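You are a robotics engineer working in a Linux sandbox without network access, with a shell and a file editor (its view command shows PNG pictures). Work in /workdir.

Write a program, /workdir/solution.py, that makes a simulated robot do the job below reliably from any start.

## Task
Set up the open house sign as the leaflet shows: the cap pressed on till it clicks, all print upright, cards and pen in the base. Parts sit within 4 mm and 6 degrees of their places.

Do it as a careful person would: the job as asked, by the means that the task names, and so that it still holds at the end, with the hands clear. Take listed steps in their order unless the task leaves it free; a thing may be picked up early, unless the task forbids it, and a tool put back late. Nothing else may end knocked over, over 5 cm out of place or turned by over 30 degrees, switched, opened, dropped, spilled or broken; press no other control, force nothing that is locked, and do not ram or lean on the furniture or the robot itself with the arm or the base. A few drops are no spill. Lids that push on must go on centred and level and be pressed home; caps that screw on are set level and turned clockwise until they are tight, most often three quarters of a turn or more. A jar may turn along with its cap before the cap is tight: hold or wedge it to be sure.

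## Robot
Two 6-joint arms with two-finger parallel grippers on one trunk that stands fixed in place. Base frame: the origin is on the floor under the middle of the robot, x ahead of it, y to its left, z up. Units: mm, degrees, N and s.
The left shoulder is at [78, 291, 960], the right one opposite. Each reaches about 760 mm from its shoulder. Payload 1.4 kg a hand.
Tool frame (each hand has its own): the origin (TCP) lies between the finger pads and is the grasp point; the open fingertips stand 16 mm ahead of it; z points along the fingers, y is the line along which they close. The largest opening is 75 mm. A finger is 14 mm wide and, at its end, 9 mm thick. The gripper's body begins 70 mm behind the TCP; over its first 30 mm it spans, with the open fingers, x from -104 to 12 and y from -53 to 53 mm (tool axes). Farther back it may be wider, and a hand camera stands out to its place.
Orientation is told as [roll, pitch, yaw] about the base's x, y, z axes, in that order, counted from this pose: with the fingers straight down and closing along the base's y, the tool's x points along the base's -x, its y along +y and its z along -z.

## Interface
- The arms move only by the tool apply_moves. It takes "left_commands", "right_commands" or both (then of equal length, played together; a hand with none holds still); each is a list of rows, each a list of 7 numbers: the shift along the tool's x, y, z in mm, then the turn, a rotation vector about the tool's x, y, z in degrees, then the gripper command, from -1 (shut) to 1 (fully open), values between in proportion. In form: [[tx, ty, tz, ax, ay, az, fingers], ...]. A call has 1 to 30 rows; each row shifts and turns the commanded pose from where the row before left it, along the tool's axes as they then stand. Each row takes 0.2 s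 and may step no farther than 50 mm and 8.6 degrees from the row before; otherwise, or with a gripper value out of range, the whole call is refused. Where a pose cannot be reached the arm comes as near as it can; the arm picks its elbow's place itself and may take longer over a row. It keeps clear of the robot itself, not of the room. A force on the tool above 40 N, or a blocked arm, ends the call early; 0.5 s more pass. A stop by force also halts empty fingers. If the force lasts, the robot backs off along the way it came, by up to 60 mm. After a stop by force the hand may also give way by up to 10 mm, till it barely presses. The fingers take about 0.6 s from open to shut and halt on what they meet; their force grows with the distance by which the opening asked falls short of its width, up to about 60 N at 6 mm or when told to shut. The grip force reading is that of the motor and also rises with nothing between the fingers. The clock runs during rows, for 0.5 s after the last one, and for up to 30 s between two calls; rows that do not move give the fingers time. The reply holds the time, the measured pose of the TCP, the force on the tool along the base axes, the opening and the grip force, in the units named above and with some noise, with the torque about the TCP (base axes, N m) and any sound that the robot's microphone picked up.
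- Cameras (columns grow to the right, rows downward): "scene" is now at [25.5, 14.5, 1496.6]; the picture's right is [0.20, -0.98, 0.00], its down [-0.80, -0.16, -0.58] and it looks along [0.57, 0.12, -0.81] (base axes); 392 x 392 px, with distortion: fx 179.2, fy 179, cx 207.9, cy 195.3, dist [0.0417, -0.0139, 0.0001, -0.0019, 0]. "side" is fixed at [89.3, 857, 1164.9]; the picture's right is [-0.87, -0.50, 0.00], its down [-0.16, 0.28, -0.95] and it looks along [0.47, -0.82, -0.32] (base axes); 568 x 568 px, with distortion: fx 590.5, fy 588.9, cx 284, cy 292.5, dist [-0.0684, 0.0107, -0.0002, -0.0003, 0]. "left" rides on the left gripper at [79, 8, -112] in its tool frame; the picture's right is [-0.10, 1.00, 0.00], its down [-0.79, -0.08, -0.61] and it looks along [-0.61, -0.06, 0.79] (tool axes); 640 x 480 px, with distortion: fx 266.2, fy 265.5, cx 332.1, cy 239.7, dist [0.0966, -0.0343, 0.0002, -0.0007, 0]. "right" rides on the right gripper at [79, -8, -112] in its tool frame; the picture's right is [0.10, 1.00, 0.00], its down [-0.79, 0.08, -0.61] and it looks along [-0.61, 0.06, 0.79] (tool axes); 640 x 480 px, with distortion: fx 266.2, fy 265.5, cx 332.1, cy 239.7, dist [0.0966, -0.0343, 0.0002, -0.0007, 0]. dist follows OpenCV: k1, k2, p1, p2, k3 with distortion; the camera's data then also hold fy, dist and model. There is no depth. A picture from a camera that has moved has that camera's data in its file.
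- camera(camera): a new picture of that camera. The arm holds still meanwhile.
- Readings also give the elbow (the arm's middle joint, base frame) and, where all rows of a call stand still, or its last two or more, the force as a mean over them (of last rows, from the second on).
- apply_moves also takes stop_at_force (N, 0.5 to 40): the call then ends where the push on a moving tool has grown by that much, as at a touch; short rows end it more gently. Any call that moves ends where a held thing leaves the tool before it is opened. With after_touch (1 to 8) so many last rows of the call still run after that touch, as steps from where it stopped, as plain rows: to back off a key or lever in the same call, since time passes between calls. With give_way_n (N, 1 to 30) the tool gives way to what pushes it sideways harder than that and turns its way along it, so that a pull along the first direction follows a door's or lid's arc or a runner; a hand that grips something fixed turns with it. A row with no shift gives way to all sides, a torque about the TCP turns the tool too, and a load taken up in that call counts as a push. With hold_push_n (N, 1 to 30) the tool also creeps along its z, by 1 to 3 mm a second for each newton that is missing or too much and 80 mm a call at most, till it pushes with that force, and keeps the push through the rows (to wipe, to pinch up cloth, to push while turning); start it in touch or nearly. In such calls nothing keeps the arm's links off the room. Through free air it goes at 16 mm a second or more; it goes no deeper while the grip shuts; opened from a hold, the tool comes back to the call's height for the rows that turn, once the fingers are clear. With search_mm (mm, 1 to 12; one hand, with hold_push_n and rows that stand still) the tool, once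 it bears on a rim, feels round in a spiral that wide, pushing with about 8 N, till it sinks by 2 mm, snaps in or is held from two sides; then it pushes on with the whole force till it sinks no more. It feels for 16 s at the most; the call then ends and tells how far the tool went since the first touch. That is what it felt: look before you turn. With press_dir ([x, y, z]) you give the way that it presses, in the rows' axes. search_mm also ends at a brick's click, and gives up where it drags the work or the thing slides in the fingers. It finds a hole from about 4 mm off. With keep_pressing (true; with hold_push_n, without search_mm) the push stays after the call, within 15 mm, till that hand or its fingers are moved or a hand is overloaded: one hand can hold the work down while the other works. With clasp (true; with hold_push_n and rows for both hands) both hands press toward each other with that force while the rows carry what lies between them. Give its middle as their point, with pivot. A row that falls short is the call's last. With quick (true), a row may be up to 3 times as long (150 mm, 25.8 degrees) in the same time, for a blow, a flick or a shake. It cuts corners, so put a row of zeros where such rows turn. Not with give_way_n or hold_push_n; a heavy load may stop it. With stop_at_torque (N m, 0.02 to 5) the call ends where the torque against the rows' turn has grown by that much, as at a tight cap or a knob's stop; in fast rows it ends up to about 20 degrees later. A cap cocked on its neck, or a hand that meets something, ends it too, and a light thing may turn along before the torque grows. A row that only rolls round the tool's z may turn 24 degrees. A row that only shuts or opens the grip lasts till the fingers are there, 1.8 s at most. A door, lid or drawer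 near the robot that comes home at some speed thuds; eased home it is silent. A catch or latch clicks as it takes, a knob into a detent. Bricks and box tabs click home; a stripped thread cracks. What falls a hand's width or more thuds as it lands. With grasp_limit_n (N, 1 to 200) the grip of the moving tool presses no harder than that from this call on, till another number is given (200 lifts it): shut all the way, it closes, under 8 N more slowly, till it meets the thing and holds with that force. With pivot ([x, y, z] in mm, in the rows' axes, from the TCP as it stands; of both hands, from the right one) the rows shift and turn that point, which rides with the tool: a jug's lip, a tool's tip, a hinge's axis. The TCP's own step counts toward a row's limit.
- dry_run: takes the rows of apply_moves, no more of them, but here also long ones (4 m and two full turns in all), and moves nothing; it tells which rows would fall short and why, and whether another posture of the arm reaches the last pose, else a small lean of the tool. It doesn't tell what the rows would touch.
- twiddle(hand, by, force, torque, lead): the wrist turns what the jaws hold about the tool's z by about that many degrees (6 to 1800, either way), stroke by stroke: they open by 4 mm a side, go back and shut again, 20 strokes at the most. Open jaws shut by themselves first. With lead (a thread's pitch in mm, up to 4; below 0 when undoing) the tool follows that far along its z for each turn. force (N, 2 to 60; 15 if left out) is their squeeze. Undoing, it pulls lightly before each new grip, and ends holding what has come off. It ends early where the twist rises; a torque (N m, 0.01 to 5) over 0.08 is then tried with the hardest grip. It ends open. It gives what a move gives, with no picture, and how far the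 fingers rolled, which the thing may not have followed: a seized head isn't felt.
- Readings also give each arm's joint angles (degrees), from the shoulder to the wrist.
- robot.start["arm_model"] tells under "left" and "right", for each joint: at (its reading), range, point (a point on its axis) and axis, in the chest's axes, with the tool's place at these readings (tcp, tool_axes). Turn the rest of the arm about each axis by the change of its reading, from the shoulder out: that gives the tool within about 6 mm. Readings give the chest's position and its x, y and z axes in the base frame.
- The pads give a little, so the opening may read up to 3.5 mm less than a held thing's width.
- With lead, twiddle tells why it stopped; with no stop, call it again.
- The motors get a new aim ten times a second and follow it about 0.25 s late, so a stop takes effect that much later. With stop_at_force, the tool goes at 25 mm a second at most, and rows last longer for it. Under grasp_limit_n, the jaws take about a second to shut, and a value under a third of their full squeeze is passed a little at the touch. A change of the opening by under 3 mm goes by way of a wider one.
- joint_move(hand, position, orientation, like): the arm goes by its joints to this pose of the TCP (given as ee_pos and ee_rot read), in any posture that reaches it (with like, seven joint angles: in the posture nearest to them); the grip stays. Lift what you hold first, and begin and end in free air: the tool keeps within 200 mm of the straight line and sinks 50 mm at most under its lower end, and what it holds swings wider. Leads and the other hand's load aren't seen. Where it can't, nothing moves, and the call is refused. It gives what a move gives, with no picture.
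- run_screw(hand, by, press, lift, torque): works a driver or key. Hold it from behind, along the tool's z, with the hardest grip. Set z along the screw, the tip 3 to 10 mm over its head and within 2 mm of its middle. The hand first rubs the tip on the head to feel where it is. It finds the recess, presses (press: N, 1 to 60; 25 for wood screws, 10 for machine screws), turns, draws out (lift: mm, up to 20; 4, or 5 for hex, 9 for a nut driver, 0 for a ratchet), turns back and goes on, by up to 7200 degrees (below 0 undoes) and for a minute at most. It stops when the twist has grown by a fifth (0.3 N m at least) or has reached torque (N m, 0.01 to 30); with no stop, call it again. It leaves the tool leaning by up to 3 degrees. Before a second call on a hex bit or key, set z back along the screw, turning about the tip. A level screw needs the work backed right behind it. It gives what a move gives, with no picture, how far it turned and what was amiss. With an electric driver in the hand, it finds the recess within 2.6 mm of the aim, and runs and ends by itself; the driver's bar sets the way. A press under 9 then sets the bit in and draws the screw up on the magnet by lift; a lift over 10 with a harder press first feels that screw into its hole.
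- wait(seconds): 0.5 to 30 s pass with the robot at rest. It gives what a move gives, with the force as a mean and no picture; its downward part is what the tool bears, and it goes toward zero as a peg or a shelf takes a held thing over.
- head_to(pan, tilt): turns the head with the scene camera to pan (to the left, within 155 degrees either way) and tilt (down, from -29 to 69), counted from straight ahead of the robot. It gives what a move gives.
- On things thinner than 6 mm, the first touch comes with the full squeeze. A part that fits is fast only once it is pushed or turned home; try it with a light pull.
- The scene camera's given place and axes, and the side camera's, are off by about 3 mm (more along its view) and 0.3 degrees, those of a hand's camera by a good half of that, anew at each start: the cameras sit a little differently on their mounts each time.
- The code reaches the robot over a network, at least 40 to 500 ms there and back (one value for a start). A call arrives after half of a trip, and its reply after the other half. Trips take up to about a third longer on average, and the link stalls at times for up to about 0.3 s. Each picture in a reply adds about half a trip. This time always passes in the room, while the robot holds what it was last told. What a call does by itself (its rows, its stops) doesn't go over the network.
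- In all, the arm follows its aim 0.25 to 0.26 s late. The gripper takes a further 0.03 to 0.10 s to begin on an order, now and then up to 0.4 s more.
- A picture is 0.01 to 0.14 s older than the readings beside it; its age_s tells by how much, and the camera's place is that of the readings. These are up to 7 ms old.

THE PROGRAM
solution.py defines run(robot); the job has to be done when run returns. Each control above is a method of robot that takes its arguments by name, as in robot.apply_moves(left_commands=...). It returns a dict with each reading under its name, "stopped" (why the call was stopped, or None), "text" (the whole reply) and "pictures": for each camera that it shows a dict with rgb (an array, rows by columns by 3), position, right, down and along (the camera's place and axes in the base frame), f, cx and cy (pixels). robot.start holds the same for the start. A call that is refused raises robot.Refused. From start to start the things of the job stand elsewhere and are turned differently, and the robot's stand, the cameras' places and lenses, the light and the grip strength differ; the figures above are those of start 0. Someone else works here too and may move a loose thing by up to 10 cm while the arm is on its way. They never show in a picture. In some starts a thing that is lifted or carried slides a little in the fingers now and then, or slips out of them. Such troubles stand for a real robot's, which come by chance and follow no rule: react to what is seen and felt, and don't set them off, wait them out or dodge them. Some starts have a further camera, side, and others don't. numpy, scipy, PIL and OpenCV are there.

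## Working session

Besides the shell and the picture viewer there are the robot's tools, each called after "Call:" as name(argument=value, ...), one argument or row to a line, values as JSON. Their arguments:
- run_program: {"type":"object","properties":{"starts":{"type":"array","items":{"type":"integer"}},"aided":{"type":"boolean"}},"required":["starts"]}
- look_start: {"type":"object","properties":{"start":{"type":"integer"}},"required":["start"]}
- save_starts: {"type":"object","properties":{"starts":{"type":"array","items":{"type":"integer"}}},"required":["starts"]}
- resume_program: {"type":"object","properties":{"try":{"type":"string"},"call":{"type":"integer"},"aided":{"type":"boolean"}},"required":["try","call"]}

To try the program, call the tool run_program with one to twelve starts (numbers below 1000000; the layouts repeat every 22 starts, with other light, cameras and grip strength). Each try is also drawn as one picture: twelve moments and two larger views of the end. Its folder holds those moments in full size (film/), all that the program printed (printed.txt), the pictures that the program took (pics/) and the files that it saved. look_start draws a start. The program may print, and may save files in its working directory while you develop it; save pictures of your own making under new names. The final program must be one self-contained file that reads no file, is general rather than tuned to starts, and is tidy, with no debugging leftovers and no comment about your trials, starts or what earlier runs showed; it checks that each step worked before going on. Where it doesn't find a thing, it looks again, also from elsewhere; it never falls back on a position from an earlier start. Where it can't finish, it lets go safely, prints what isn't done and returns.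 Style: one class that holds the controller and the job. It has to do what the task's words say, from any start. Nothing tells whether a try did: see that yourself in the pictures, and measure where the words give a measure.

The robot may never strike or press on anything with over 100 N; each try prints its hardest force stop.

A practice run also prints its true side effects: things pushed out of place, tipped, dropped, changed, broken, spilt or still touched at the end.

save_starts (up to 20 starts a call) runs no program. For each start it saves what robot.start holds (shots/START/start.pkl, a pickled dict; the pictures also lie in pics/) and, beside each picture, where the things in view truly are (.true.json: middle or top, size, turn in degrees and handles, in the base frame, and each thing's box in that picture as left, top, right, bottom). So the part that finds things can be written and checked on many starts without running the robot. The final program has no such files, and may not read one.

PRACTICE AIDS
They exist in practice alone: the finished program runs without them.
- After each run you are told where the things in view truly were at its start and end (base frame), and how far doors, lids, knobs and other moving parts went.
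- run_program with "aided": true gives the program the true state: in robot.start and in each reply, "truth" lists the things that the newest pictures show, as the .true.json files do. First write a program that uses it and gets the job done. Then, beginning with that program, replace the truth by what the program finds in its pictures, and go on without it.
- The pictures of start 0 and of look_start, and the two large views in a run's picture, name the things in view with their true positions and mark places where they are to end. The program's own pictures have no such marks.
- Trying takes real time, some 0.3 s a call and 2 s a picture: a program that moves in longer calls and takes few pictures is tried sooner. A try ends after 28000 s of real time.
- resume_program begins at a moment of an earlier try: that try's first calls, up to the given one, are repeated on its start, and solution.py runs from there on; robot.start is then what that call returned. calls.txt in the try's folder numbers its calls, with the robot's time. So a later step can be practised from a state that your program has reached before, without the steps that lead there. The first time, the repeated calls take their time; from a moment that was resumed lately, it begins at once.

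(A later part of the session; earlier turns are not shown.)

View /workdir/view/a.png

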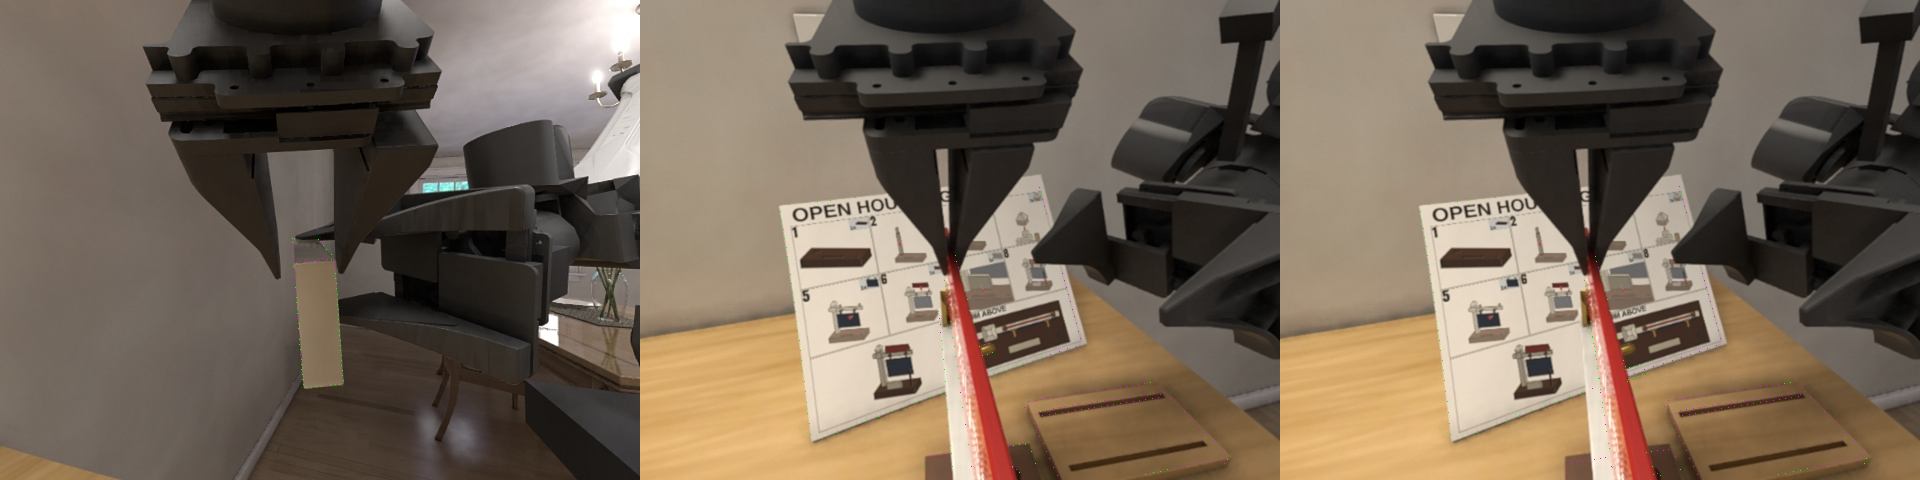

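```bash
cd /workdir; wc -l src/*.py; cat src/g_work.py
```

```text
   164 src/a_geom.py
   196 src/b_shapes.py
   265 src/c_vision.py
   119 src/d_job.py
   601 src/e_class.py
   177 src/f_plan.py
   312 src/g_work.py
   180 src/h_run.py
  2014 total
    # ------------------------------------------------------------ watching the work

    def lookouts(self, hand, point, offsets, others=None):
        """Of camera poses at these offsets from the point, those in free reach; the fingers leave the point in view."""
        count = len(offsets)
        ray = np.c_[self.rng.uniform((-.5, -.55), (.5, -.1), (count, 2)), np.ones(count)]
        lenses = frame(point + offsets, -offsets, self.rng.normal(size=(count, 3))) @ inverse(frame(0 * Z, ray, X))
        q, room = self.joints_for(hand, lenses @ inverse(self.cameras[hand]['mount']))
        usable = np.flatnonzero(room > 5)[:700]
        usable = usable[self.clearance(hand, q[usable], others) > 28]
        return lenses[usable], q[usable], abs(q[usable] - self.q[hand]) @ SWEEP

    def go_to_one(self, hand, goals):
        """Goes to the first of these joint angles to which there is a free way. Returns whether there was one."""
        way = next(filter(None, (self.route(hand, q) for q in goals)), [])
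        with contextlib.suppress(Setback):
            for via in way:
                self.glide(hand, via)
        return bool(way)

    def overlook(self, hand, point, slant):
        """Takes this hand to where it looks down on a point of the table, from so far beside it. Returns whether it did."""
        offsets = slant + self.rng.normal(size=(12000, 3)) * (70, 70, 45) + 350 * Z
        lenses, q, way = self.lookouts(hand, point, offsets)
        local = carry(inverse(lenses), point)
        cost = (np.linalg.norm(lenses[:, :3, 3] - point - slant - 350 * Z, axis=1) + way / 3
                + 300 * np.linalg.norm(local[:, :2] / local[:, 2:] - (0, -.35), axis=1) + 100 * lenses[:, :3, 1] @ unit(slant))
        return self.go_to_one(hand, q[np.argsort(cost)[:4]])

    def watch(self, hand, name, other, point, others):
        """Takes this free hand to where it best sees how two things lie to each other, clear of the other arm at others."""
        picture, self.opening[hand] = self.cameras[hand], OPEN
        offsets = unit(self.rng.normal(size=(6000, 3))) * np.exp(self.rng.uniform(4.8, 6.1, (6000, 1)))
        offsets[:, 2] = abs(offsets[:, 2])
        lenses, q, way = self.lookouts(hand, point, offsets, others)
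        distance = np.linalg.norm(lenses[:, :3, 3] - point, axis=1)
        firmness, found = np.linalg.inv(self.doubt(name, other, point) + 1e-9 * np.eye(6)), []
        for i in np.argsort(distance + .7 * way + self.rng.uniform(0, 160, len(way)))[:60]:
            noise = 0
            for each in (name, other):
                pose, blinds = self.where(each), self.blinds(each, **{hand: lenses[i] @ inverse(picture['mount'])})
                samples = edge_samples(picture, lenses[i], SHAPES[each], pose, blinds)
                slope = np.einsum('ni,nik->nk', samples.normal, samples.slope) @ adjoint(inverse(pose) @ shift(point))
                noise = noise + np.linalg.inv(slope.T * trust(samples) @ slope + np.diag(spread(30, 30) ** -2))
            found.append((self.vagueness(name, np.linalg.inv(firmness + np.linalg.inv(noise))) * (1 + way[i] / 1000), i))
        self.go_to_one(hand, [q[i] for _, i in sorted(found)[:4]])

    def may_have_slid(self, name, share=1.):
        hand = self.held_by[name]
        angles = (5, 8, 5) if name == 'panel' else (.7, 5, .7)
        self.loosen([name], self.tool(hand) @ shift(8 * Z), spread((3, .2, 3), angles) * share)

    def may_have_moved(self, name, share=1.):
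        if name in self.held_by:
            self.may_have_slid(name, share)
        elif name in self.sign:
            self.loosen(self.sign, self.middle('base'), spread((2, 2, .1), (.05, .05, 1)) * share)
            self.may_have_rocked(share)
        else:
            self.loosen([name], self.middle(name), spread((4, 4, .2), (.2, .2, 2)) * share)

    def may_have_rocked(self, share=1.):
        """Each part of the sign has some play in its join, and takes along those that it bears."""
        for name in self.sign[1:]:
            about = self.where(name) @ shift(JOINS[name].mouth + 12 * Z * (name != 'panel'))
            self.loosen(self.with_borne(name), about, spread(.2, JOINS[name].play) * share)

    # ------------------------------------------------------------ handling

    def grips_it(self, hand, name, grasp):
        """Whether the fingers' opening is that of this grasp."""
        return self.width[hand] > .5 and -4.5 < self.width[hand] - GRASPS[name].width[grasp] < 2.5

    def confirm(self, name, *cameras):
        """Makes sure by sight of where a part is; if it has shifted, it is sought round there."""
        for share in (0, 3):
            self.may_have_moved(name, share)
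            qualities = [self.look(camera, name)['quality'][name] for camera in cameras]
            if max(qualities) > GOOD_FIT or max(qualities) == 0:
                return
        raise Setback('it is not where it was')

    def take(self, name, hand, grasp):
        """Grips a part that lies somewhere or is in the other hand, and frees it."""
        grasps, giver = GRASPS[name], self.held_by.get(name)

        def goal(back):
            return self.where(name) @ (grasps.grip if giver else grasps.reach)[grasp] @ shift(-back * Z)

        self.opening[hand] = grasps.opening[grasp]
        self.travel(hand, self.joints_for(hand, goal(40), True)[0])
        self.may_have_moved(name)
        for back in (20, 0):
            self.confirm(name, *filter(None, (hand, giver)))
            self.slide(hand, goal(back), 5)
        self.look(hand, name)
        self.settle(hand, goal(0), 12 * Z, (goal(0), spread(2, 5)), -goal(0)[:3, 2])
        if self.gap(*placed_balls(goal(0), self.opening[hand]), {}) < 3:     # the fingertips feel for the table
            self.slide(hand, shift(-5 * Z) @ self.tool(hand), 2, learn=False)
        elif (inverse(goal(0)) @ self.tool(hand))[2, 3] < -4:
            self.slide(hand, goal(40))
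            raise Setback('the fingers do not get round it')
        stood, seen = self.where(name), twist_of(inverse(goal(0)) @ self.tool(hand))
        self.grip(hand, 0)
        if not self.grips_it(hand, name, grasp):
            self.grip(hand, grasps.opening[grasp])
            self.slide(hand, goal(40))
            raise Setback('the grip missed')
        if giver:
            self.grip(giver, grasps.opening[self.grasp])
        self.grasp = grasp
        self.put(name, inverse(grasps.grip[grasp] @ motion(seen * (1, 0, 1, 0, 1, 0))), spread(.5, 1), hand)
        self.may_have_slid(name, .6)
        if giver:
            self.slide(giver, self.tool(giver) @ shift(-40 * Z))
        else:
            lifted = shift(45 * Z) @ self.tool(hand)
            if name == 'strip' and stood[2, 2] > .9:
                self.draw_out(hand, stood)
            self.slide(hand, lifted, 5)
        self.confirm(name, hand)

    def draw_out(self, hand, stood):
        """Frees the strip from its holder's narrow slot, in which it jams unless it is upright.

        Where the arm cannot hold it upright, it draws the holder a little nearer.
        """
        drags = shift(np.outer(range(0, 36, 5), unit((SHOULDER[hand] - stood[:3, 3]) * (1, 1, 0))))
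        in_slot = STANDS['strip'][1]
        for lean in (-1.5, -5, 2, -8):
            upright = stood @ turn(X, lean) @ inverse(self.pose['strip'])
            room = self.joints_for(hand, shift(24 * Z) @ drags @ upright)[1]
            drag = drags[np.minimum(room, 1).argmax()]
            self.slide(hand, drag @ upright, 3, learn=False)
            self.slide(hand, shift(24 * Z) @ drag @ upright, 3, learn=False)
            self.put('holder', drag @ stood @ in_slot, 0)
            picture = self.look(hand, 'strip')
            fits = [align(picture, self.lens(picture), SHAPES['holder'], pose, np.diag(spread(4, 3) ** 2),
                          self.blinds('holder'), self.rng)
                    for pose in (self.pose['holder'], self.where('strip') @ in_slot)]
            fit = max(fits, key=lambda fit: fit.quality if fit else 0)
            fit and self.note_track('holder', (fit.quality, carry(fit.pose, -28 * Y)[2] - TABLE, lean, np.linalg.norm(drag[:3, 3])))
            if not fit or fit.quality < GOOD_FIT or (fit.pose @ inverse(in_slot))[2, 3] < stood[2, 3] + 10:
                return
        self.slide(hand, drag @ upright, 3, learn=False)
        self.release('strip', drag @ stood, spread(3, 2))
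        raise Setback('it sticks in its holder')

    def release(self, name, pose, sigma):
        """Opens the fingers and draws them back; the part stays at the pose."""
        hand = self.held_by[name]
        self.grip(hand, GRASPS[name].opening[self.grasp])
        self.put(name, pose, sigma)
        self.slide(hand, self.tool(hand) @ shift(-40 * Z), 5)

    def carry_to(self, name, pose):
        hand = self.held_by[name]
        self.travel(hand, self.joints_for(hand, pose @ inverse(self.pose[name]), True)[0])
        self.may_have_slid(name)
        self.confirm(name, hand)

    def lay(self, name, pose):
        """Sets the held part down on the table."""
        hand = self.held_by[name]
        self.carry_to(name, shift(45 * Z) @ pose)
        self.slide(hand, shift(12 * Z) @ pose @ inverse(self.pose[name]), 4, learn=False)
        with contextlib.suppress(Setback):     # meeting the table may stop the move
            self.slide(hand, shift(-3 * Z) @ pose @ inverse(self.pose[name]), 4, learn=False)
        self.release(name, level(name, self.where(name), pose), spread((3, 3, .2), (.05, .05, 2)))
        self.look(hand, name)

    def offset(self, name, pose):
        """Where the part's mouth is, seen from this pose of it in its join: along the way out, and across it."""
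        join = JOINS[name]
        miss = carry(inverse(self.where(join.on)) @ self.where(name), join.mouth) - carry(pose, join.mouth)
        return miss @ join.out, miss - (miss @ join.out) * join.out

    def insert(self, name):
        """Brings the held part over its place, aligns it by sight and pushes it home."""
        hand, join = self.held_by[name], JOINS[name]
        helper = OTHER[hand]
        self.relabel(name, inverse(join.turns[self.joining(name, self.things())[hand][:, self.grasp].argmin()]))

        def pose_at(out):
            return self.where(join.on) @ shift(join.out * out) @ join.let_go

        def tool_at(out):
            return pose_at(out) @ inverse(self.pose[name])

        self.may_have_moved(join.on)
        self.carry_to(name, pose_at(join.depth + 20))
        way = self.joints_for(hand, np.array([tool_at(join.depth + 20), tool_at(0), tool_at(0) @ shift(-40 * Z)]))[0]
        for _ in range(3):
            point = carry(pose_at(join.depth), join.mouth)
            self.watch(helper, name, join.on, point, list(way))
            self.compare(name, helper)
            doubt = self.vagueness(name, self.doubt(name, join.on, point))
            if doubt < 2.5:
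                self.slide(hand, tool_at(join.depth + 7), 5)
            if doubt < .65:
                break
        if doubt > 2.5:
            raise Setback('its place is not to be seen')
        entered = False
        for _ in range(5):
            for _ in range(0 if entered else 3):
                self.compare(name, hand, helper)
                target = self.target(name, join.depth + 3)
                if np.linalg.norm(self.miss(hand, *target[:3])[0]) < 1.2:
                    break
                self.settle(hand, *target)
            self.push_home(name)
            self.may_have_moved(join.on, .5)
            self.may_have_slid(name, .5)
            self.compare(name, hand, helper)
            along, across = self.offset(name, join.let_go)
            in_line = np.linalg.norm(across) < (10 if join.on == 'base' else 4.5)
            if self.clicked or along < join.enough and in_line:
                break
            entered = in_line and along < join.depth - 12 and not entered
            if not entered:
                self.slide(hand, tool_at(join.depth + 7), 4, learn=False)
                self.may_have_moved(join.on, .5)
        else:
            self.slide(hand, tool_at(join.depth + 25), 5)
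            raise Setback('it does not go in')
        self.release(name, self.where(join.on) @ join.seat, spread(1.5, 1.5))
        self.sign.append(name)
        self.may_have_rocked()
        if not any([self.sees(camera, name) for camera in (hand, helper)]):
            self.check(name)

    def compare(self, name, *cameras):
        """Looks at the held part and at its place. If the sign leans, the arm is pushing it, and draws back."""
        hand, join = self.held_by[name], JOINS[name]
        for camera in cameras:
            self.look(camera, join.on, name)
        if self.where(join.on)[2, 2] < np.cos(np.radians(5.5)):
            self.blame[name, hand][self.grasp] += BLAME
            free = self.target(name, join.depth + 20)[0]
            self.accept('base', Record(pose=self.pose['base'], rest=UPRIGHT), [])
            self.slide(hand, free, 4, learn=False)
            self.slide(hand, free @ shift(-30 * Z), 4)
            raise Setback('the sign leans')

    def check(self, name):
        """Makes sure that a part of the sign sits in its place."""
        if not self.shows(name):
            raise Setback('it is not in its place')

    def target(self, name, out):
        """What nudge needs to bring the held part to so far out from where it is let go."""
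        join = JOINS[name]
        parent = self.where(join.on)
        return (parent @ shift(join.out * out) @ join.let_go @ inverse(self.pose[name]), carry(self.pose[name], join.mouth),
                (parent, join.tolerance), parent[:3, :3] @ join.out)

    def push_home(self, name):
        """Goes in step by step; where the part sticks, pushes harder and shakes it."""
        hand, join = self.held_by[name], JOINS[name]
        force, along, self.clicked = -1, self.offset(name, join.let_go)[0], False
        while force <= join.push:
            goal, mouth, tolerance, out = self.target(name, max(along - 7, -2))
            if force <= 0:
                self.nudge(hand, goal, mouth, tolerance, out)
            else:
                angles = np.arange(20) * np.pi / 4
                circle = np.c_[np.cos(angles), np.sin(angles)] * np.sin(angles / 5)[:, None] * 1.5
                shaken = self.joints_for(hand, shift(circle @ frame(0 * Z, out, X)[:3, :2].T) @ goal, True)[0]
                torque = -force * out @ jacobian(hand, self.q[hand], carry(self.tool(hand), mouth))[:3] / 1000
                self.drive(hand, np.vstack([self.line(hand, goal, 2), shaken]), learn=False,
                           extra=np.degrees(torque / STIFFNESS))
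            self.note_push(name, force)
            before, along = along, self.offset(name, join.let_go)[0]
            stuck = before - along < 3
            if self.clicked or name != 'cap' and along < (join.enough - 1 if stuck else 1):
                break
            force = force + (1 if force < 0 else 2) if stuck else -1

    def note_push(self, name, force):
        pass

    def place_base(self):
        """Sets the base where the arms can build the sign on it."""
        for place in self.better_places():
            if not self.held_by:
                starts, ends = self.starting('base'), self.placing('base', place[None])
                self.take('base', *self.first_move('base', starts, {hand: ends[hand][0] for hand in HANDS})[:2])
            self.lay('base', place)
        if self.held_by:
            self.set_aside('base')

    def bring(self, name):
        """Takes a part to its place in the sign, by as many grasps as it takes."""
        for _ in range(8):
            ends = {hand: cost.min(0) for hand, cost in self.joining(name, self.things(name)).items()}
            hand, grasp, move = self.first_move(name, self.starting(name), ends)
            try:
                if name not in self.held_by:
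                    self.take(name, hand, grasp)
                elif move is None:
                    return self.insert(name)
                elif move[1] is None:
                    self.lay(name, move[0])
                else:
                    self.carry_to(name, move[0])
                    self.take(name, OTHER[hand], move[1])
            except Setback:
                self.blame[name, hand][grasp] += BLAME
                raise
        raise Setback('too many grasps')
```

```bash
cd /workdir; cat src/e_class.py
```

```text
class Setback(Exception):
    """A step did not work out."""


class SignSetter:
    def __init__(self, robot):
        self.robot = robot
        self.rng = np.random.default_rng(1)
        self.q, self.aim, self.width = {}, {}, {}
        self.opening = dict.fromkeys(HANDS, OPEN)
        self.trail = {hand: np.array([[0, -.2, -.2, 0, 0, 0]] * 2) for hand in HANDS}
        self.pose, self.held_by, self.just_seen, self.unsure = {}, {}, set(), set(HANDS)
        self.table_colours, self.cameras = {}, {}
        self.sign, self.clicked = ['base'], False
        self.area = self.at_hand = self.grasp = None
        self.blame = {(name, hand): 0 * grasps.cost for name, grasps in GRASPS.items() for hand in HANDS}
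        self.mishaps, self.meetings = collections.Counter(), collections.defaultdict(list)
        self.keep_out, self.clutter = np.vstack([SURROUNDINGS, UNSEEN]), []
        self.start_filter()
        self.read(robot.start)
        for hand in HANDS:
            self.register(hand, robot.start['pictures'][hand])

    # ------------------------------------------------------------ the estimate

    def start_filter(self):
        """The state holds the errors of each arm and camera, and a small twist for each thing."""
        bend = np.radians([[0] * 6, [.03, .05, .05, .3, .15, .15], [.12, 0, 0, .03, .17, .12]])
        bend_spread = np.radians([[2] * 6, [.02, .03, .03, .15, .12, .1], [.05] * 6])
        self.wobble = spread(.4, .1)
        priors = {('scene', 'lens'): (0, spread((3, 3, 5), .35))}
        for hand in HANDS:
            priors.update({(hand, 'joints'): (bend.ravel(), bend_spread.ravel()), (hand, 'stand'): (0, spread(9, .8)),
                           (hand, 'tool'): (0, spread(1, .4)), (hand, 'wobble'): (0, self.wobble),
                           (hand, 'lens'): (0, spread((1.2, 1.2, 2), .2))})
        priors.update({name: (0, np.zeros(6)) for name in SHAPES})
        ends = np.cumsum([len(sigma) for _, sigma in priors.values()])
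        self.slot = {key: slice(end - len(priors[key][1]), end) for key, end in zip(priors, ends)}
        self.state = np.concatenate([mean + 0 * sigma for mean, sigma in priors.values()])
        self.covariance = np.diag(np.concatenate([sigma ** 2 for _, sigma in priors.values()]))

    def error(self, *key):
        return self.state[self.slot[key]]

    def mounts(self, hand):
        """The errors before and after the arm's joints, as poses."""
        return (shift(SHOULDER[hand]) @ motion(self.error(hand, 'stand')) @ shift(-SHOULDER[hand]),
                motion(self.error(hand, 'tool') + self.error(hand, 'wobble')))

    def loads(self, hand, q, lag):
        """What bends the joints beyond their readings: a constant, the torque and the play."""
        tool, points, axes = chain(hand, q)
        weight = gravity_torque(points, axes, tool)
        play = -np.clip(lag / (FRICTION[0] + FRICTION[1] * abs(weight)), -1, 1)
        return np.stack(np.broadcast_arrays(1, weight - STIFFNESS * np.radians(lag), play), -2)

    def bend(self, hand, q, lag):
        return np.degrees((self.loads(hand, q, lag) * self.error(hand, 'joints').reshape(3, 6)).sum(-2))

    def lag(self, hand):
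        return self.aim[hand] - self.q[hand]

    def true_chain(self, hand, q=None):
        """Like chain, for where the arm truly is at these readings or at the present ones."""
        q = self.q[hand] if q is None else q
        stand, mount = self.mounts(hand)
        tool, points, axes = chain(hand, q + self.bend(hand, self.q[hand], self.lag(hand)))
        return stand @ tool @ mount, carry(stand, points), axes @ stand[:3, :3].T

    def tool(self, hand):
        return self.true_chain(hand)[0]

    def joints_for(self, hand, tools, exact=False):
        """Readings that put the tool truly at these poses, and the room left to the joints' limits."""
        stand, mount = self.mounts(hand)
        bent, stretch = solve_joints(hand, inverse(stand) @ tools @ inverse(mount))
        q = bent - self.bend(hand, self.q[hand], self.lag(hand))
        if exact:
            q = bent - self.bend(hand, q, self.lag(hand))
        return q, np.minimum(np.minimum(q - LIMITS[:, 0], LIMITS[:, 1] - q).min(-1), stretch / 2)

    def where(self, name):
        return self.tool(self.held_by[name]) @ self.pose[name] if name in self.held_by else self.pose[name]

    def things(self, *but):
        return {name: self.where(name) for name in self.pose if name not in but}

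    def with_borne(self, name):
        """The thing and the parts of the sign that it bears."""
        return [name] + [each for each in self.sign if name in lineage(each)[1:]]

    def load_of(self, hand):
        return next((name for name, holder in self.held_by.items() if holder == hand), None)

    def sensitivity(self, hand, key, pose):
        """The twist, in the base frame, per state of the thing at pose that rides on this hand, if any."""
        rates = np.zeros((6, len(self.state)))
        rates[:, self.slot[key]] = adjoint(pose)
        if hand in HANDS:
            tool, points, axes = self.true_chain(hand)
            screws = np.vstack([np.cross(points, axes).T, axes.T])
            rates[:, self.slot[hand, 'joints']] = np.hstack([screws * load for load in
                                                             self.loads(hand, self.q[hand], self.lag(hand))])
            rates[:, self.slot[hand, 'stand']] = adjoint(shift(SHOULDER[hand]))
            rates[:, self.slot[hand, 'tool']] = rates[:, self.slot[hand, 'wobble']] = adjoint(tool)
        return rates

    def loosen(self, names, about, sigma):
        """These things may have moved as one, by so much in the axes of the pose about."""
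        root = np.zeros((len(self.state), 6))
        for name in names:
            root[self.slot[name]] = adjoint(inverse(self.where(name)) @ about) * sigma
        self.covariance += root @ root.T

    def middle(self, name):
        return shift(carry(self.where(name), SHAPES[name].centre))

    def put(self, name, pose, sigma, hand=None):
        """Starts afresh on a thing: on the table, or at this pose in a hand."""
        self.pose[name] = pose
        self.held_by.pop(name, None)
        if hand:
            self.held_by[name] = hand
        self.covariance[self.slot[name]] = self.covariance[:, self.slot[name]] = 0
        self.loosen([name], self.tool(hand) @ shift(8 * Z) if hand else self.middle(name), sigma)

    def relabel(self, name, symmetry):
        """Takes another of a symmetric part's frames for its own."""
        slot, change = self.slot[name], adjoint(inverse(symmetry))
        self.pose[name] = self.pose[name] @ symmetry
        self.covariance[slot] = change @ self.covariance[slot]
        self.covariance[:, slot] = self.covariance[:, slot] @ change.T

    def doubt(self, name, other, point):
        """The covariance of the twist, about the point, between two things."""
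        own, theirs = [self.sensitivity(self.held_by.get(each), each, self.where(each)) for each in (name, other)]
        rates = adjoint(shift(-point)) @ (own - theirs)
        return rates @ self.covariance @ rates.T

    def vagueness(self, name, covariance):
        """How great this doubt of a part is, beside what its join tolerates."""
        weights = np.kron(np.eye(2), self.where('base')[:3, :3].T) / JOINS.get(name, JOINS['post']).tolerance[:, None]
        return np.sqrt(np.trace(weights @ covariance @ weights.T))

    def read(self, reply):
        """Takes in the readings; the tool's pose refines the rounded joint angles."""
        self.reply, self.just_seen = reply, set()
        self.clicked |= any(sound in str(reply.get('heard')) for sound in ('snap', 'click'))
        for hand in HANDS:
            q = np.delete(reply[hand + '_joint angles'], 2)
            tool = chain(hand, q)[0]
            told = Rotation.from_euler('xyz', reply[hand + '_ee_rot'], degrees=True).as_matrix() @ FINGERS_DOWN
            miss = np.r_[reply[hand + '_ee_pos'] - tool[:3, 3], Rotation.from_matrix(told @ tool[:3, :3].T).as_rotvec()]
            noise = spread(.06, .03)
            rates = np.radians(jacobian(hand, q, tool[:3, 3])) / noise[:, None]
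            q = q + np.linalg.solve(rates.T @ rates + np.eye(6) / .03 ** 2, rates.T @ (miss / noise))
            self.adopt(hand, q, self.aim.get(hand, q), reply[hand + '_gripper_width'])

    def adopt(self, hand, q, aim, width):
        """Takes these for the arm's readings; the farther it has moved, the less is known of its wobble."""
        kept, slot = np.exp(-np.linalg.norm(q - self.q.get(hand, q)) / 30), self.slot[hand, 'wobble']
        self.state[slot] *= kept
        self.covariance[slot] *= kept
        self.covariance[:, slot] *= kept
        self.covariance[slot, slot] += np.diag(self.wobble ** 2) * (1 - kept ** 2)
        self.q[hand], self.aim[hand], self.width[hand] = q, aim, width

    def readings(self):
        return [(hand, self.q[hand], self.aim[hand], self.width[hand]) for hand in HANDS]

    def replay(self, pictures):
        """Goes through the pictures with the readings as they were for each."""
        now = self.readings()
        for picture in pictures + [None]:
            for reading in picture['readings'] if picture else now:
                self.adopt(*reading)
            if picture:
                yield picture

    # ------------------------------------------------------------ seeing

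    def register(self, camera, picture):
        """Notes where the picture's camera sits, and the arms' readings."""
        told = frame(np.array(picture['position']), picture['along'], picture['right'])
        mount = inverse(chain(camera, self.q[camera])[0]) @ told if camera in HANDS else told
        self.cameras[camera] = dict(picture, camera=camera, mount=mount, readings=self.readings())
        return self.cameras[camera]

    def snap(self, camera):
        return develop(self.register(camera, self.robot.camera(camera=camera)['pictures'][camera]))

    def lens(self, picture):
        camera = picture['camera']
        mount = picture['mount'] @ motion(self.error(camera, 'lens'))
        return self.tool(camera) @ mount if camera in HANDS else mount

    def blinds(self, *but, **tools):
        """All the solids that can hide something, with the tools where they are or are said to be."""
        hands = [placed(hand_solids(self.width[hand]), tools.get(hand, self.tool(hand))) for hand in HANDS]
        return np.vstack(hands + [placed(SHAPES[name].solids, pose) for name, pose in self.things(*but).items()])

    def seen_rates(self, picture, name):
        """The twist of a thing, in its own frame and as the picture's camera sees it, per state."""
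        camera, pose = picture['camera'], self.where(name)
        return adjoint(inverse(pose)) @ (self.sensitivity(self.held_by.get(name), name, pose)
                                         - self.sensitivity(camera, (camera, 'lens'), self.lens(picture)))

    def correct(self, rates, information, evidence):
        cross = self.covariance @ rates.T
        gain = cross @ np.linalg.inv(np.eye(6) + information @ rates @ cross)
        self.state += gain @ evidence
        self.covariance -= gain @ information @ cross.T
        self.covariance = (self.covariance + self.covariance.T) / 2
        for each in self.pose:
            self.pose[each] = self.pose[each] @ motion(self.state[self.slot[each]])
            self.state[self.slot[each]] = 0

    def track(self, picture, name, closely=False):
        """Fits one thing and corrects the estimate by it. Returns the fit's quality, 0 if it is out of view.

        It is sought within the estimate's doubt, then a little beyond and, if closely, as if it had slid or been pushed.
        """
        lens, pose, rates = self.lens(picture), self.where(name), self.seen_rates(picture, name)
        blinds, before, trials = self.blinds(name), self.covariance.copy(), []
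        for level, slack in enumerate((spread(.01, .01), spread(2, 1.2), spread(0, 0))[:2 + closely]):
            self.loosen([name], self.middle(name), slack)
            if level == 2:
                self.may_have_moved(name, 2.5)
            fit = align(picture, lens, SHAPES[name], pose, rates @ self.covariance @ rates.T, blinds, self.rng)
            if fit is None:
                break
            trials.append((fit.quality - .07 * level, fit, self.covariance.copy()))
            if trials[-1][0] > (CLEAR_FIT if closely else GOOD_FIT):
                break
        merit, fit, covariance = max(trials, key=lambda trial: trial[0], default=(0, None, None))
        self.covariance = covariance if merit > GOOD_FIT else before
        if merit > GOOD_FIT:
            self.correct(rates, fit.information, fit.evidence)
        return merit

    def look(self, camera, *last):
        """Takes a picture and tracks the parts in it, those named last and closely. Returns it, with each fit's quality."""
        picture = self.snap(camera)
        names = [name for name in GRASPS if name in self.pose and name not in last] + list(last)
        picture['quality'] = {name: self.track(picture, name, name in set(last) - self.just_seen) for name in names}
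        self.just_seen |= {name for name in last if picture['quality'][name] > CLEAR_FIT}
        if 0 < picture['quality'].get('base', 0) < GOOD_FIT and self.area is not None and 'base' not in self.held_by:
            self.follow_base([picture, self.snap('scene')])
        return picture

    def follow_base(self, pictures):
        """Seeks the base in these pictures; if it has been moved, the step under way is given up."""
        self.prepare(pictures, *self.sign)
        match = self.search('base', pictures, [UPRIGHT])[0]
        mm, degrees = apart(match.pose, self.pose['base'])
        if match.score > FOUND / 2 and match.quality > GOOD_FIT + .08 and 12 < mm < 150 and abs(degrees - 90) > 70:
            self.accept('base', match, pictures)
            raise Setback('the base has been moved')

    def sees(self, camera, *names):
        """Looks, and tells whether the last thing named is where it is thought to be."""
        return self.look(camera, *names)['quality'][names[-1]] > GOOD_FIT

    def prepare(self, pictures, *but):
        """Notes for each picture its camera's pose, its colours and what the known things hide in it."""
        for picture in self.replay(pictures):
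            lens = picture['lens'] = self.lens(picture)
            rows, columns = picture['rgb'].shape[:2]
            grid = np.stack(np.meshgrid(np.arange(2, columns, 4), np.arange(2, rows, 4)), -1)
            lines = sight_lines(picture, lens, grid)
            floor = lens[:3, 3] + lines * ((TABLE - 8 - lens[2, 3]) / np.minimum(lines[:, 2:], -.05))
            picture['solids'] = self.blinds(*but)
            for key, solids in (('hands', self.blinds(*self.pose)), ('known', picture['solids'])):
                known = hidden(lens[:3, 3], floor, solids)
                picture[key] = cv2.resize(np.uint8(known).reshape(grid.shape[:2]), (columns, rows)) > 0
< truncated lines 276-335 >
...lay(own)]
        self.note_track('b', merits)
        return max(merits) > GOOD_FIT

    def accept(self, name, match, pictures):
        """Starts to track a thing that was found, with its stand and with what it bears."""
        pose = level(name, match.pose, shift(TABLE * Z) @ match.rest)
        if name == 'base' and pose[:3, 0] @ self.pose.get(name, pose)[:3, 0] < 0:
            pose = pose @ turn(Z, 180)
        stand = self.stand_under(name, pose, match.rest)
        borne = {each: pose @ inverse(self.pose[name]) @ self.pose[each] for each in self.with_borne(name)[1:]}
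        steady = match.rest is AS_LAID_OUT[name] and not stand and name != 'leaflet'
        self.put(name, pose, spread(.3, .2) if steady else spread((1, 1, .8), (1.5, 1.5, 1)))
        for each, at in (stand | borne).items():
            self.put(each, at, spread(1, .5))
        self.loosen([name, *stand, *borne], self.middle(name), spread((4, 4, 0), (0, 0, 2)))
        self.note_track(name, [self.track(picture, name) for picture in self.replay(pictures)])
        if name in DARK_MARKS and not stand:
            self.prepare(pictures, name)
            if not print_upright(pictures, SHAPES[name], self.pose[name], DARK_MARKS[name]):
                self.relabel(name, shift(2 * SHAPES[name].centre) @ turn(Y, 180))

    def note_track(self, name, qualities):
        pass

    def note_find(self, name, candidates):
        pass

    # ------------------------------------------------------------ moving

    def take_over(self):
        """Makes unsure commanded poses known by commanding the present ones, wherever the robot accepts that."""
        for hand in sorted(self.unsure):
            q = self.q[hand] + self.weight_aim(hand, self.q[hand])
            tool = chain(hand, q)[0]
            rot = Rotation.from_matrix(tool[:3, :3] @ FINGERS_DOWN).as_euler('xyz', degrees=True)
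            with contextlib.suppress(self.robot.Refused):
                reply = self.robot.joint_move(hand=hand, position=tool[:3, 3].tolist(), orientation=rot.tolist(),
                                              like=np.insert(q, 2, 0).tolist())
                self.aim[hand] = q
                self.unsure.remove(hand)
                self.read(reply)

    def send(self, hand, aims):
        """Commands these joint angles, one row each or more where a step is too long."""
        steps = [self.aim[hand]]
        for aim in np.clip(aims, LIMITS[:, 0] + .3, LIMITS[:, 1] - .3):
            mm, degrees = apart(chain(hand, steps[-1])[0], chain(hand, aim)[0])
            steps += list(np.linspace(steps[-1], aim, int(max(mm / 40, degrees / 7)) + 2)[1:])
        tools = chain(hand, np.array(steps))[0]
        rows = [(twist_of(step) / spread(1, 1)).tolist() + [2 * self.opening[hand] / OPEN - 1]
                for step in inverse(tools[:-1]) @ tools[1:]]
        for first in range(0, len(rows), 30):
            reply = self.robot.apply_moves(**{hand + '_commands': rows[first:first + 30]})
            self.aim[hand] = steps[min(first + 30, len(rows))]
            self.read(reply)
            if reply['stopped'] or 'short' in reply['text']:
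                self.aim[hand] = self.q[hand]
                self.unsure |= set(HANDS) if reply['stopped'] else {hand}
                self.take_over()
                raise Setback(reply['stopped'] or 'the arm fell short')

    def weight_aim(self, hand, q):
        """The degrees of aim that bear the weight of what the hand holds."""
        name = self.load_of(hand)
        if name is None:
            return 0 * q
        tool, points, axes = chain(hand, q)
        lever = carry(tool @ self.pose[name], SHAPES[name].centre)[..., None, :] - points
        return np.degrees((np.cross(lever, Z) * axes).sum(-1) * WEIGHT[name] / 1000 / STIFFNESS)

    def band(self, hand, q):
        """How far the joints lag behind their aim as they slide backwards, and forwards."""
        tool, points, axes = chain(hand, q)
        width = FRICTION[0] + FRICTION[1] * abs(gravity_torque(points, axes, tool))
        return self.trail[hand] + self.weight_aim(hand, q) + (-width, width)

    def drive(self, hand, path, learn=True, extra=0):
        """Leads the joints along the path, aiming ahead by their friction."""
        start = anchor = self.q[hand]
        low, high = self.band(hand, start)
        side, aims = np.clip((self.lag(hand) - low) / (high - low), 0, 1), []
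        for q in path:
            moving = abs(q - anchor) > .1
            side, anchor = np.where(moving, q > anchor, side), np.where(moving, q, anchor)
            low, high = self.band(hand, q)
            aims.append(q + low + side * (high - low) + extra)
        self.send(hand, aims + aims[-1:] * 2)
        if learn:
            surprise = np.clip(path[-1] - self.q[hand], -.8, .8) * (np.ptp(np.vstack([start, path]), axis=0) > 1)
            self.trail[hand] += surprise * (.04 + .08 * np.array([1 - side, side]))

    def glide(self, hand, goal):
        """Goes straight in joint space, starting and ending gently."""
        self.take_over()
        start = self.q[hand]
        mm, degrees = apart(chain(hand, start)[0], chain(hand, goal)[0])
        pace = {None: 1., 'base': .45}.get(self.load_of(hand), .7)
        rows = int(max(mm / 28, degrees / 5, abs(goal - start).max() / 5) / pace) + 2
        share = np.interp(np.arange(1, rows + 1) / rows, (0, .2, .8, 1), (0, .12, .88, 1))
        self.drive(hand, start + (goal - start) * share[:, None])

    def line(self, hand, goal, step=8.):
        """Joint angles along the straight way of the tool to the goal."""
        start = self.tool(hand)
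        way = twist_of(inverse(start) @ goal)
        rows = int(max(np.linalg.norm(way[:3]) / step, np.degrees(np.linalg.norm(way[3:])) / 2.5)) + 1
        path, room = self.joints_for(hand, np.array([start @ motion(way * (i + 1) / rows) for i in range(rows)]), True)
        if room.min() < -.5:
            raise Setback('the way is out of reach')
        return path

    def slide(self, hand, goal, step=8., **options):
        self.drive(hand, self.line(hand, goal, step), **options)

    def miss(self, hand, goal, point, tolerance):
        """The twist about a point of the tool's frame that leads to the goal, and the weights to judge it by.

        The tolerance is a pose for its axes and the twist that counts as one along each of them.
        """
        tool, (about, sigma) = self.tool(hand), tolerance
        weights = np.kron(np.eye(2), about[:3, :3].T) / sigma[:, None]
        return weights @ np.r_[carry(goal, point) - carry(tool, point), twist_of(goal @ inverse(tool))[3:]], weights

    def nudge(self, hand, goal, point, tolerance, away, extra=0):
        """One stroke towards the goal, by only those joints that promise the least error in spite of their jerks.

        A joint whose step is too short to free it first draws back, in the direction away.
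        The joints aim farther by extra. Returns by how much they fell short.
        """
        q, (miss, weights) = self.q[hand], self.miss(hand, goal, point, tolerance)
        rates = np.radians(jacobian(hand, q + self.bend(hand, q, self.lag(hand)), carry(self.tool(hand), point)))
        subsets = np.array(list(itertools.product((0, 1), repeat=6)))[1:]
        partial = weights @ rates * subsets[:, None, :]
        steps = np.linalg.solve(np.swapaxes(partial, 1, 2) @ partial + .01 * np.eye(6), (miss @ partial)[..., None])[..., 0]
        best = (((miss - np.einsum('sij,sj->si', partial, steps)) ** 2).sum(1) + ((partial * JERK) ** 2).sum((1, 2))).argmin()
        step, band = steps[best], self.band(hand, q)
        stuck = np.maximum(np.where(step > 0, self.lag(hand) - band[1], band[0] - self.lag(hand)), 0)
        short = (subsets[best] > 0) & (abs(step) < .4 + stuck)
        back = q + short * (step + .8 * np.where(away @ rates[:3] < 0, -1, 1))
        self.drive(hand, [back] * 2 * int(short.any()) + list(np.linspace(back, q + step, 4)[1:]),
                   learn=False, extra=extra * subsets[best])
        return (q + step - self.q[hand]) * subsets[best]

    def settle(self, hand, goal, point, tolerance, away):
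        """Nudges the tool till it is within the tolerance, which widens as the strokes go by."""
        self.take_over()
        extra = np.zeros(6)
        for leeway in np.linspace(.9, 1.9, 12):
            if np.linalg.norm(self.miss(hand, goal, point, tolerance)[0]) < leeway:
                return
            short = self.nudge(hand, goal, point, tolerance, away, extra)
            extra = np.clip(extra + .6 * (short - short.clip(-JERK, JERK) / 2), -URGE, URGE)
        if np.linalg.norm(self.miss(hand, goal, point, tolerance)[0]) > 4.5:
            self.unsure.add(hand)
            self.take_over()
            raise Setback('the hand does not get there')

    def grip(self, hand, opening):
        self.opening[hand] = opening
        with contextlib.suppress(Setback):
            self.send(hand, [self.aim[hand]] * 3)

    # ------------------------------------------------------------ keeping clear

    def gap(self, centres, radii, things):
        """The least distance of each set of balls from the table, the room and these things; clutter may be brushed."""
        nearest = np.minimum(centres[..., 2] - TABLE, box_distance(centres, self.keep_out))
        for name, pose in things.items():
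            nearest = np.minimum(nearest, box_distance(carry(inverse(pose), centres), SHAPES[name].boxes))
        return np.minimum(nearest - radii, np.maximum(box_distance(centres, self.clutter) - radii, 3)).min(-1)

    def body(self, hand, q):
        """Centres and radii of the balls of hand, arm and load, and the wider radii that the other arm keeps clear of."""
        tool, points, axes = self.true_chain(hand, q)
        load = self.load_of(hand)
        groups = [placed_balls(tool, max(self.opening[hand], self.width[hand])), arm_balls(hand, points, axes)]
        if load:
            groups.append((carry(tool @ self.pose[load], SHAPES[load].points), np.zeros(len(SHAPES[load].points))))
        centres, radii = zip(*groups)
        return np.concatenate(centres, -2), np.concatenate(radii), np.concatenate(radii) * 1.55

    def between_arms(self, hand, q, others=None):
        """The least distance of this arm, at joint angles q, from the other, where it is or at each of others."""
        (own, _, own_radii), nearest = self.body(hand, q), np.inf
        for other_q in [self.q[OTHER[hand]]] if others is None else others:
            theirs, _, their_radii = self.body(OTHER[hand], other_q)
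            squares = (own ** 2).sum(-1)[..., None] + (theirs ** 2).sum(-1) - 2 * own @ theirs.T
            nearest = np.minimum(nearest, (np.sqrt(squares.clip(0)) - own_radii[:, None] - their_radii).min((-1, -2)))
        return nearest

    def clearance(self, hand, q, others=None):
        """The least distance of the arm and its load, at joint angles q, from everything else."""
        centres, radii, _ = self.body(hand, q)
        return np.minimum(self.gap(centres, radii, self.things(self.load_of(hand))), self.between_arms(hand, q, others))

    def inland(self, hand, q):
        """How far the hand's load, at joint angles q, is from the border of the usable table."""
        load = self.load_of(hand)
        centre = carry(self.true_chain(hand, q)[0] @ self.pose[load], SHAPES[load].centre)[..., :2]
        return np.minimum(centre - self.area[0], self.area[1] - centre).min(-1)

    def route(self, hand, goal, over_table=False):
        """Joint angles to pass on a free way to the goal, or None. If asked, the load stays over the table."""
        start = self.q[hand]
        ends = self.clearance(hand, np.array([start, goal]))
        if ends[1] < -3:
            return None

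        def free(a, b):
            q = np.linspace(a, b, int(abs(b - a) @ SWEEP / 2) + 3)
            if over_table and self.inland(hand, q).min() < min(*self.inland(hand, np.array([start, goal])), 50) - 15:
                return False
            near = [min(end, 25) - 2 + (.5 + max(-end, 0) / 4) * abs(q - at) @ SWEEP
                    for end, at in zip(ends, (start, goal))]
            return (self.clearance(hand, q) > np.minimum(np.minimum(*near), 22)).all()

        if free(start, goal):
            return [goal]
        ways = [[start]], [[goal]]
        for side, scatter in zip(itertools.cycle((0, 1)), (18, 18, 8, 8, 35, 35) * 2):
            stems = self.rng.integers(0, len(ways[side]), 300)
            tips, far = np.array([way[-1] for way in ways[side]])[stems], ways[1 - side][0][0]
            vias = tips + (far - tips) * self.rng.uniform(-.2, 1, (300, 1)) ** 3
            vias += self.rng.normal(size=(300, 6)) * scatter * (.7, 1, 1, 1.5, 1, .5)
            vias = np.clip(vias, LIMITS[:, 0] + (4, 4, 30, 4, 4, 4), LIMITS[:, 1] - 4)
            length = np.linalg.norm(vias - tips, axis=1) + np.linalg.norm(vias - far, axis=1)
            length += np.linalg.norm(tips - ways[side][0][0], axis=1) + 1000 * (self.clearance(hand, vias) < 25)
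            if over_table:
                length += 1000 * (self.inland(hand, vias) < 35)
            for i in np.argsort(length)[:25]:
                if length[i] < 1000 and free(tips[i], vias[i]):
                    ways[side].append(ways[side][stems[i]] + [vias[i]])
                    for other in sorted(ways[1 - side], key=lambda way: len(way) + abs(way[-1] - vias[i]) @ SWEEP / 40)[:3]:
                        if free(vias[i], other[-1]):
                            return (ways[side][-1] + other[::-1])[::1 - 2 * side][1:]
        return None

    def travel(self, hand, goal):
        """Goes to these joint angles by a free way, with a look at the sign before it comes near.

        The other hand makes room if it has to.
        """
        loaded = hand in self.held_by.values()
        way = self.route(hand, goal, loaded)
        if (way is None or self.between_arms(hand, goal) < 70) and self.park(OTHER[hand]):
            way = self.route(hand, goal, loaded)
        way = way or self.route(hand, goal)
        if way is None:
            raise Setback('no free way')
        for q in way[:-1]:
            self.glide(hand, q)
        if self.sign[1:] and np.linalg.norm((self.true_chain(hand, goal)[0] - self.pose['base'])[:2, 3]) < 250:
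            rest = apart(chain(hand, self.q[hand])[0], chain(hand, goal)[0])[0]
            if rest > 150:
                self.glide(hand, goal + (self.q[hand] - goal) * 110 / rest)
            if not self.look(hand)['quality']['base']:
                self.look('scene')
        self.glide(hand, goal)

    def park(self, hand):
        """Takes the hand aside, if it is empty. Returns whether it moved."""
        way = None if self.load_of(hand) or abs(self.q[hand] - PARKED).max() < 5 else self.route(hand, PARKED)
        for q in way or []:
            self.glide(hand, q)
        return way is not None
```

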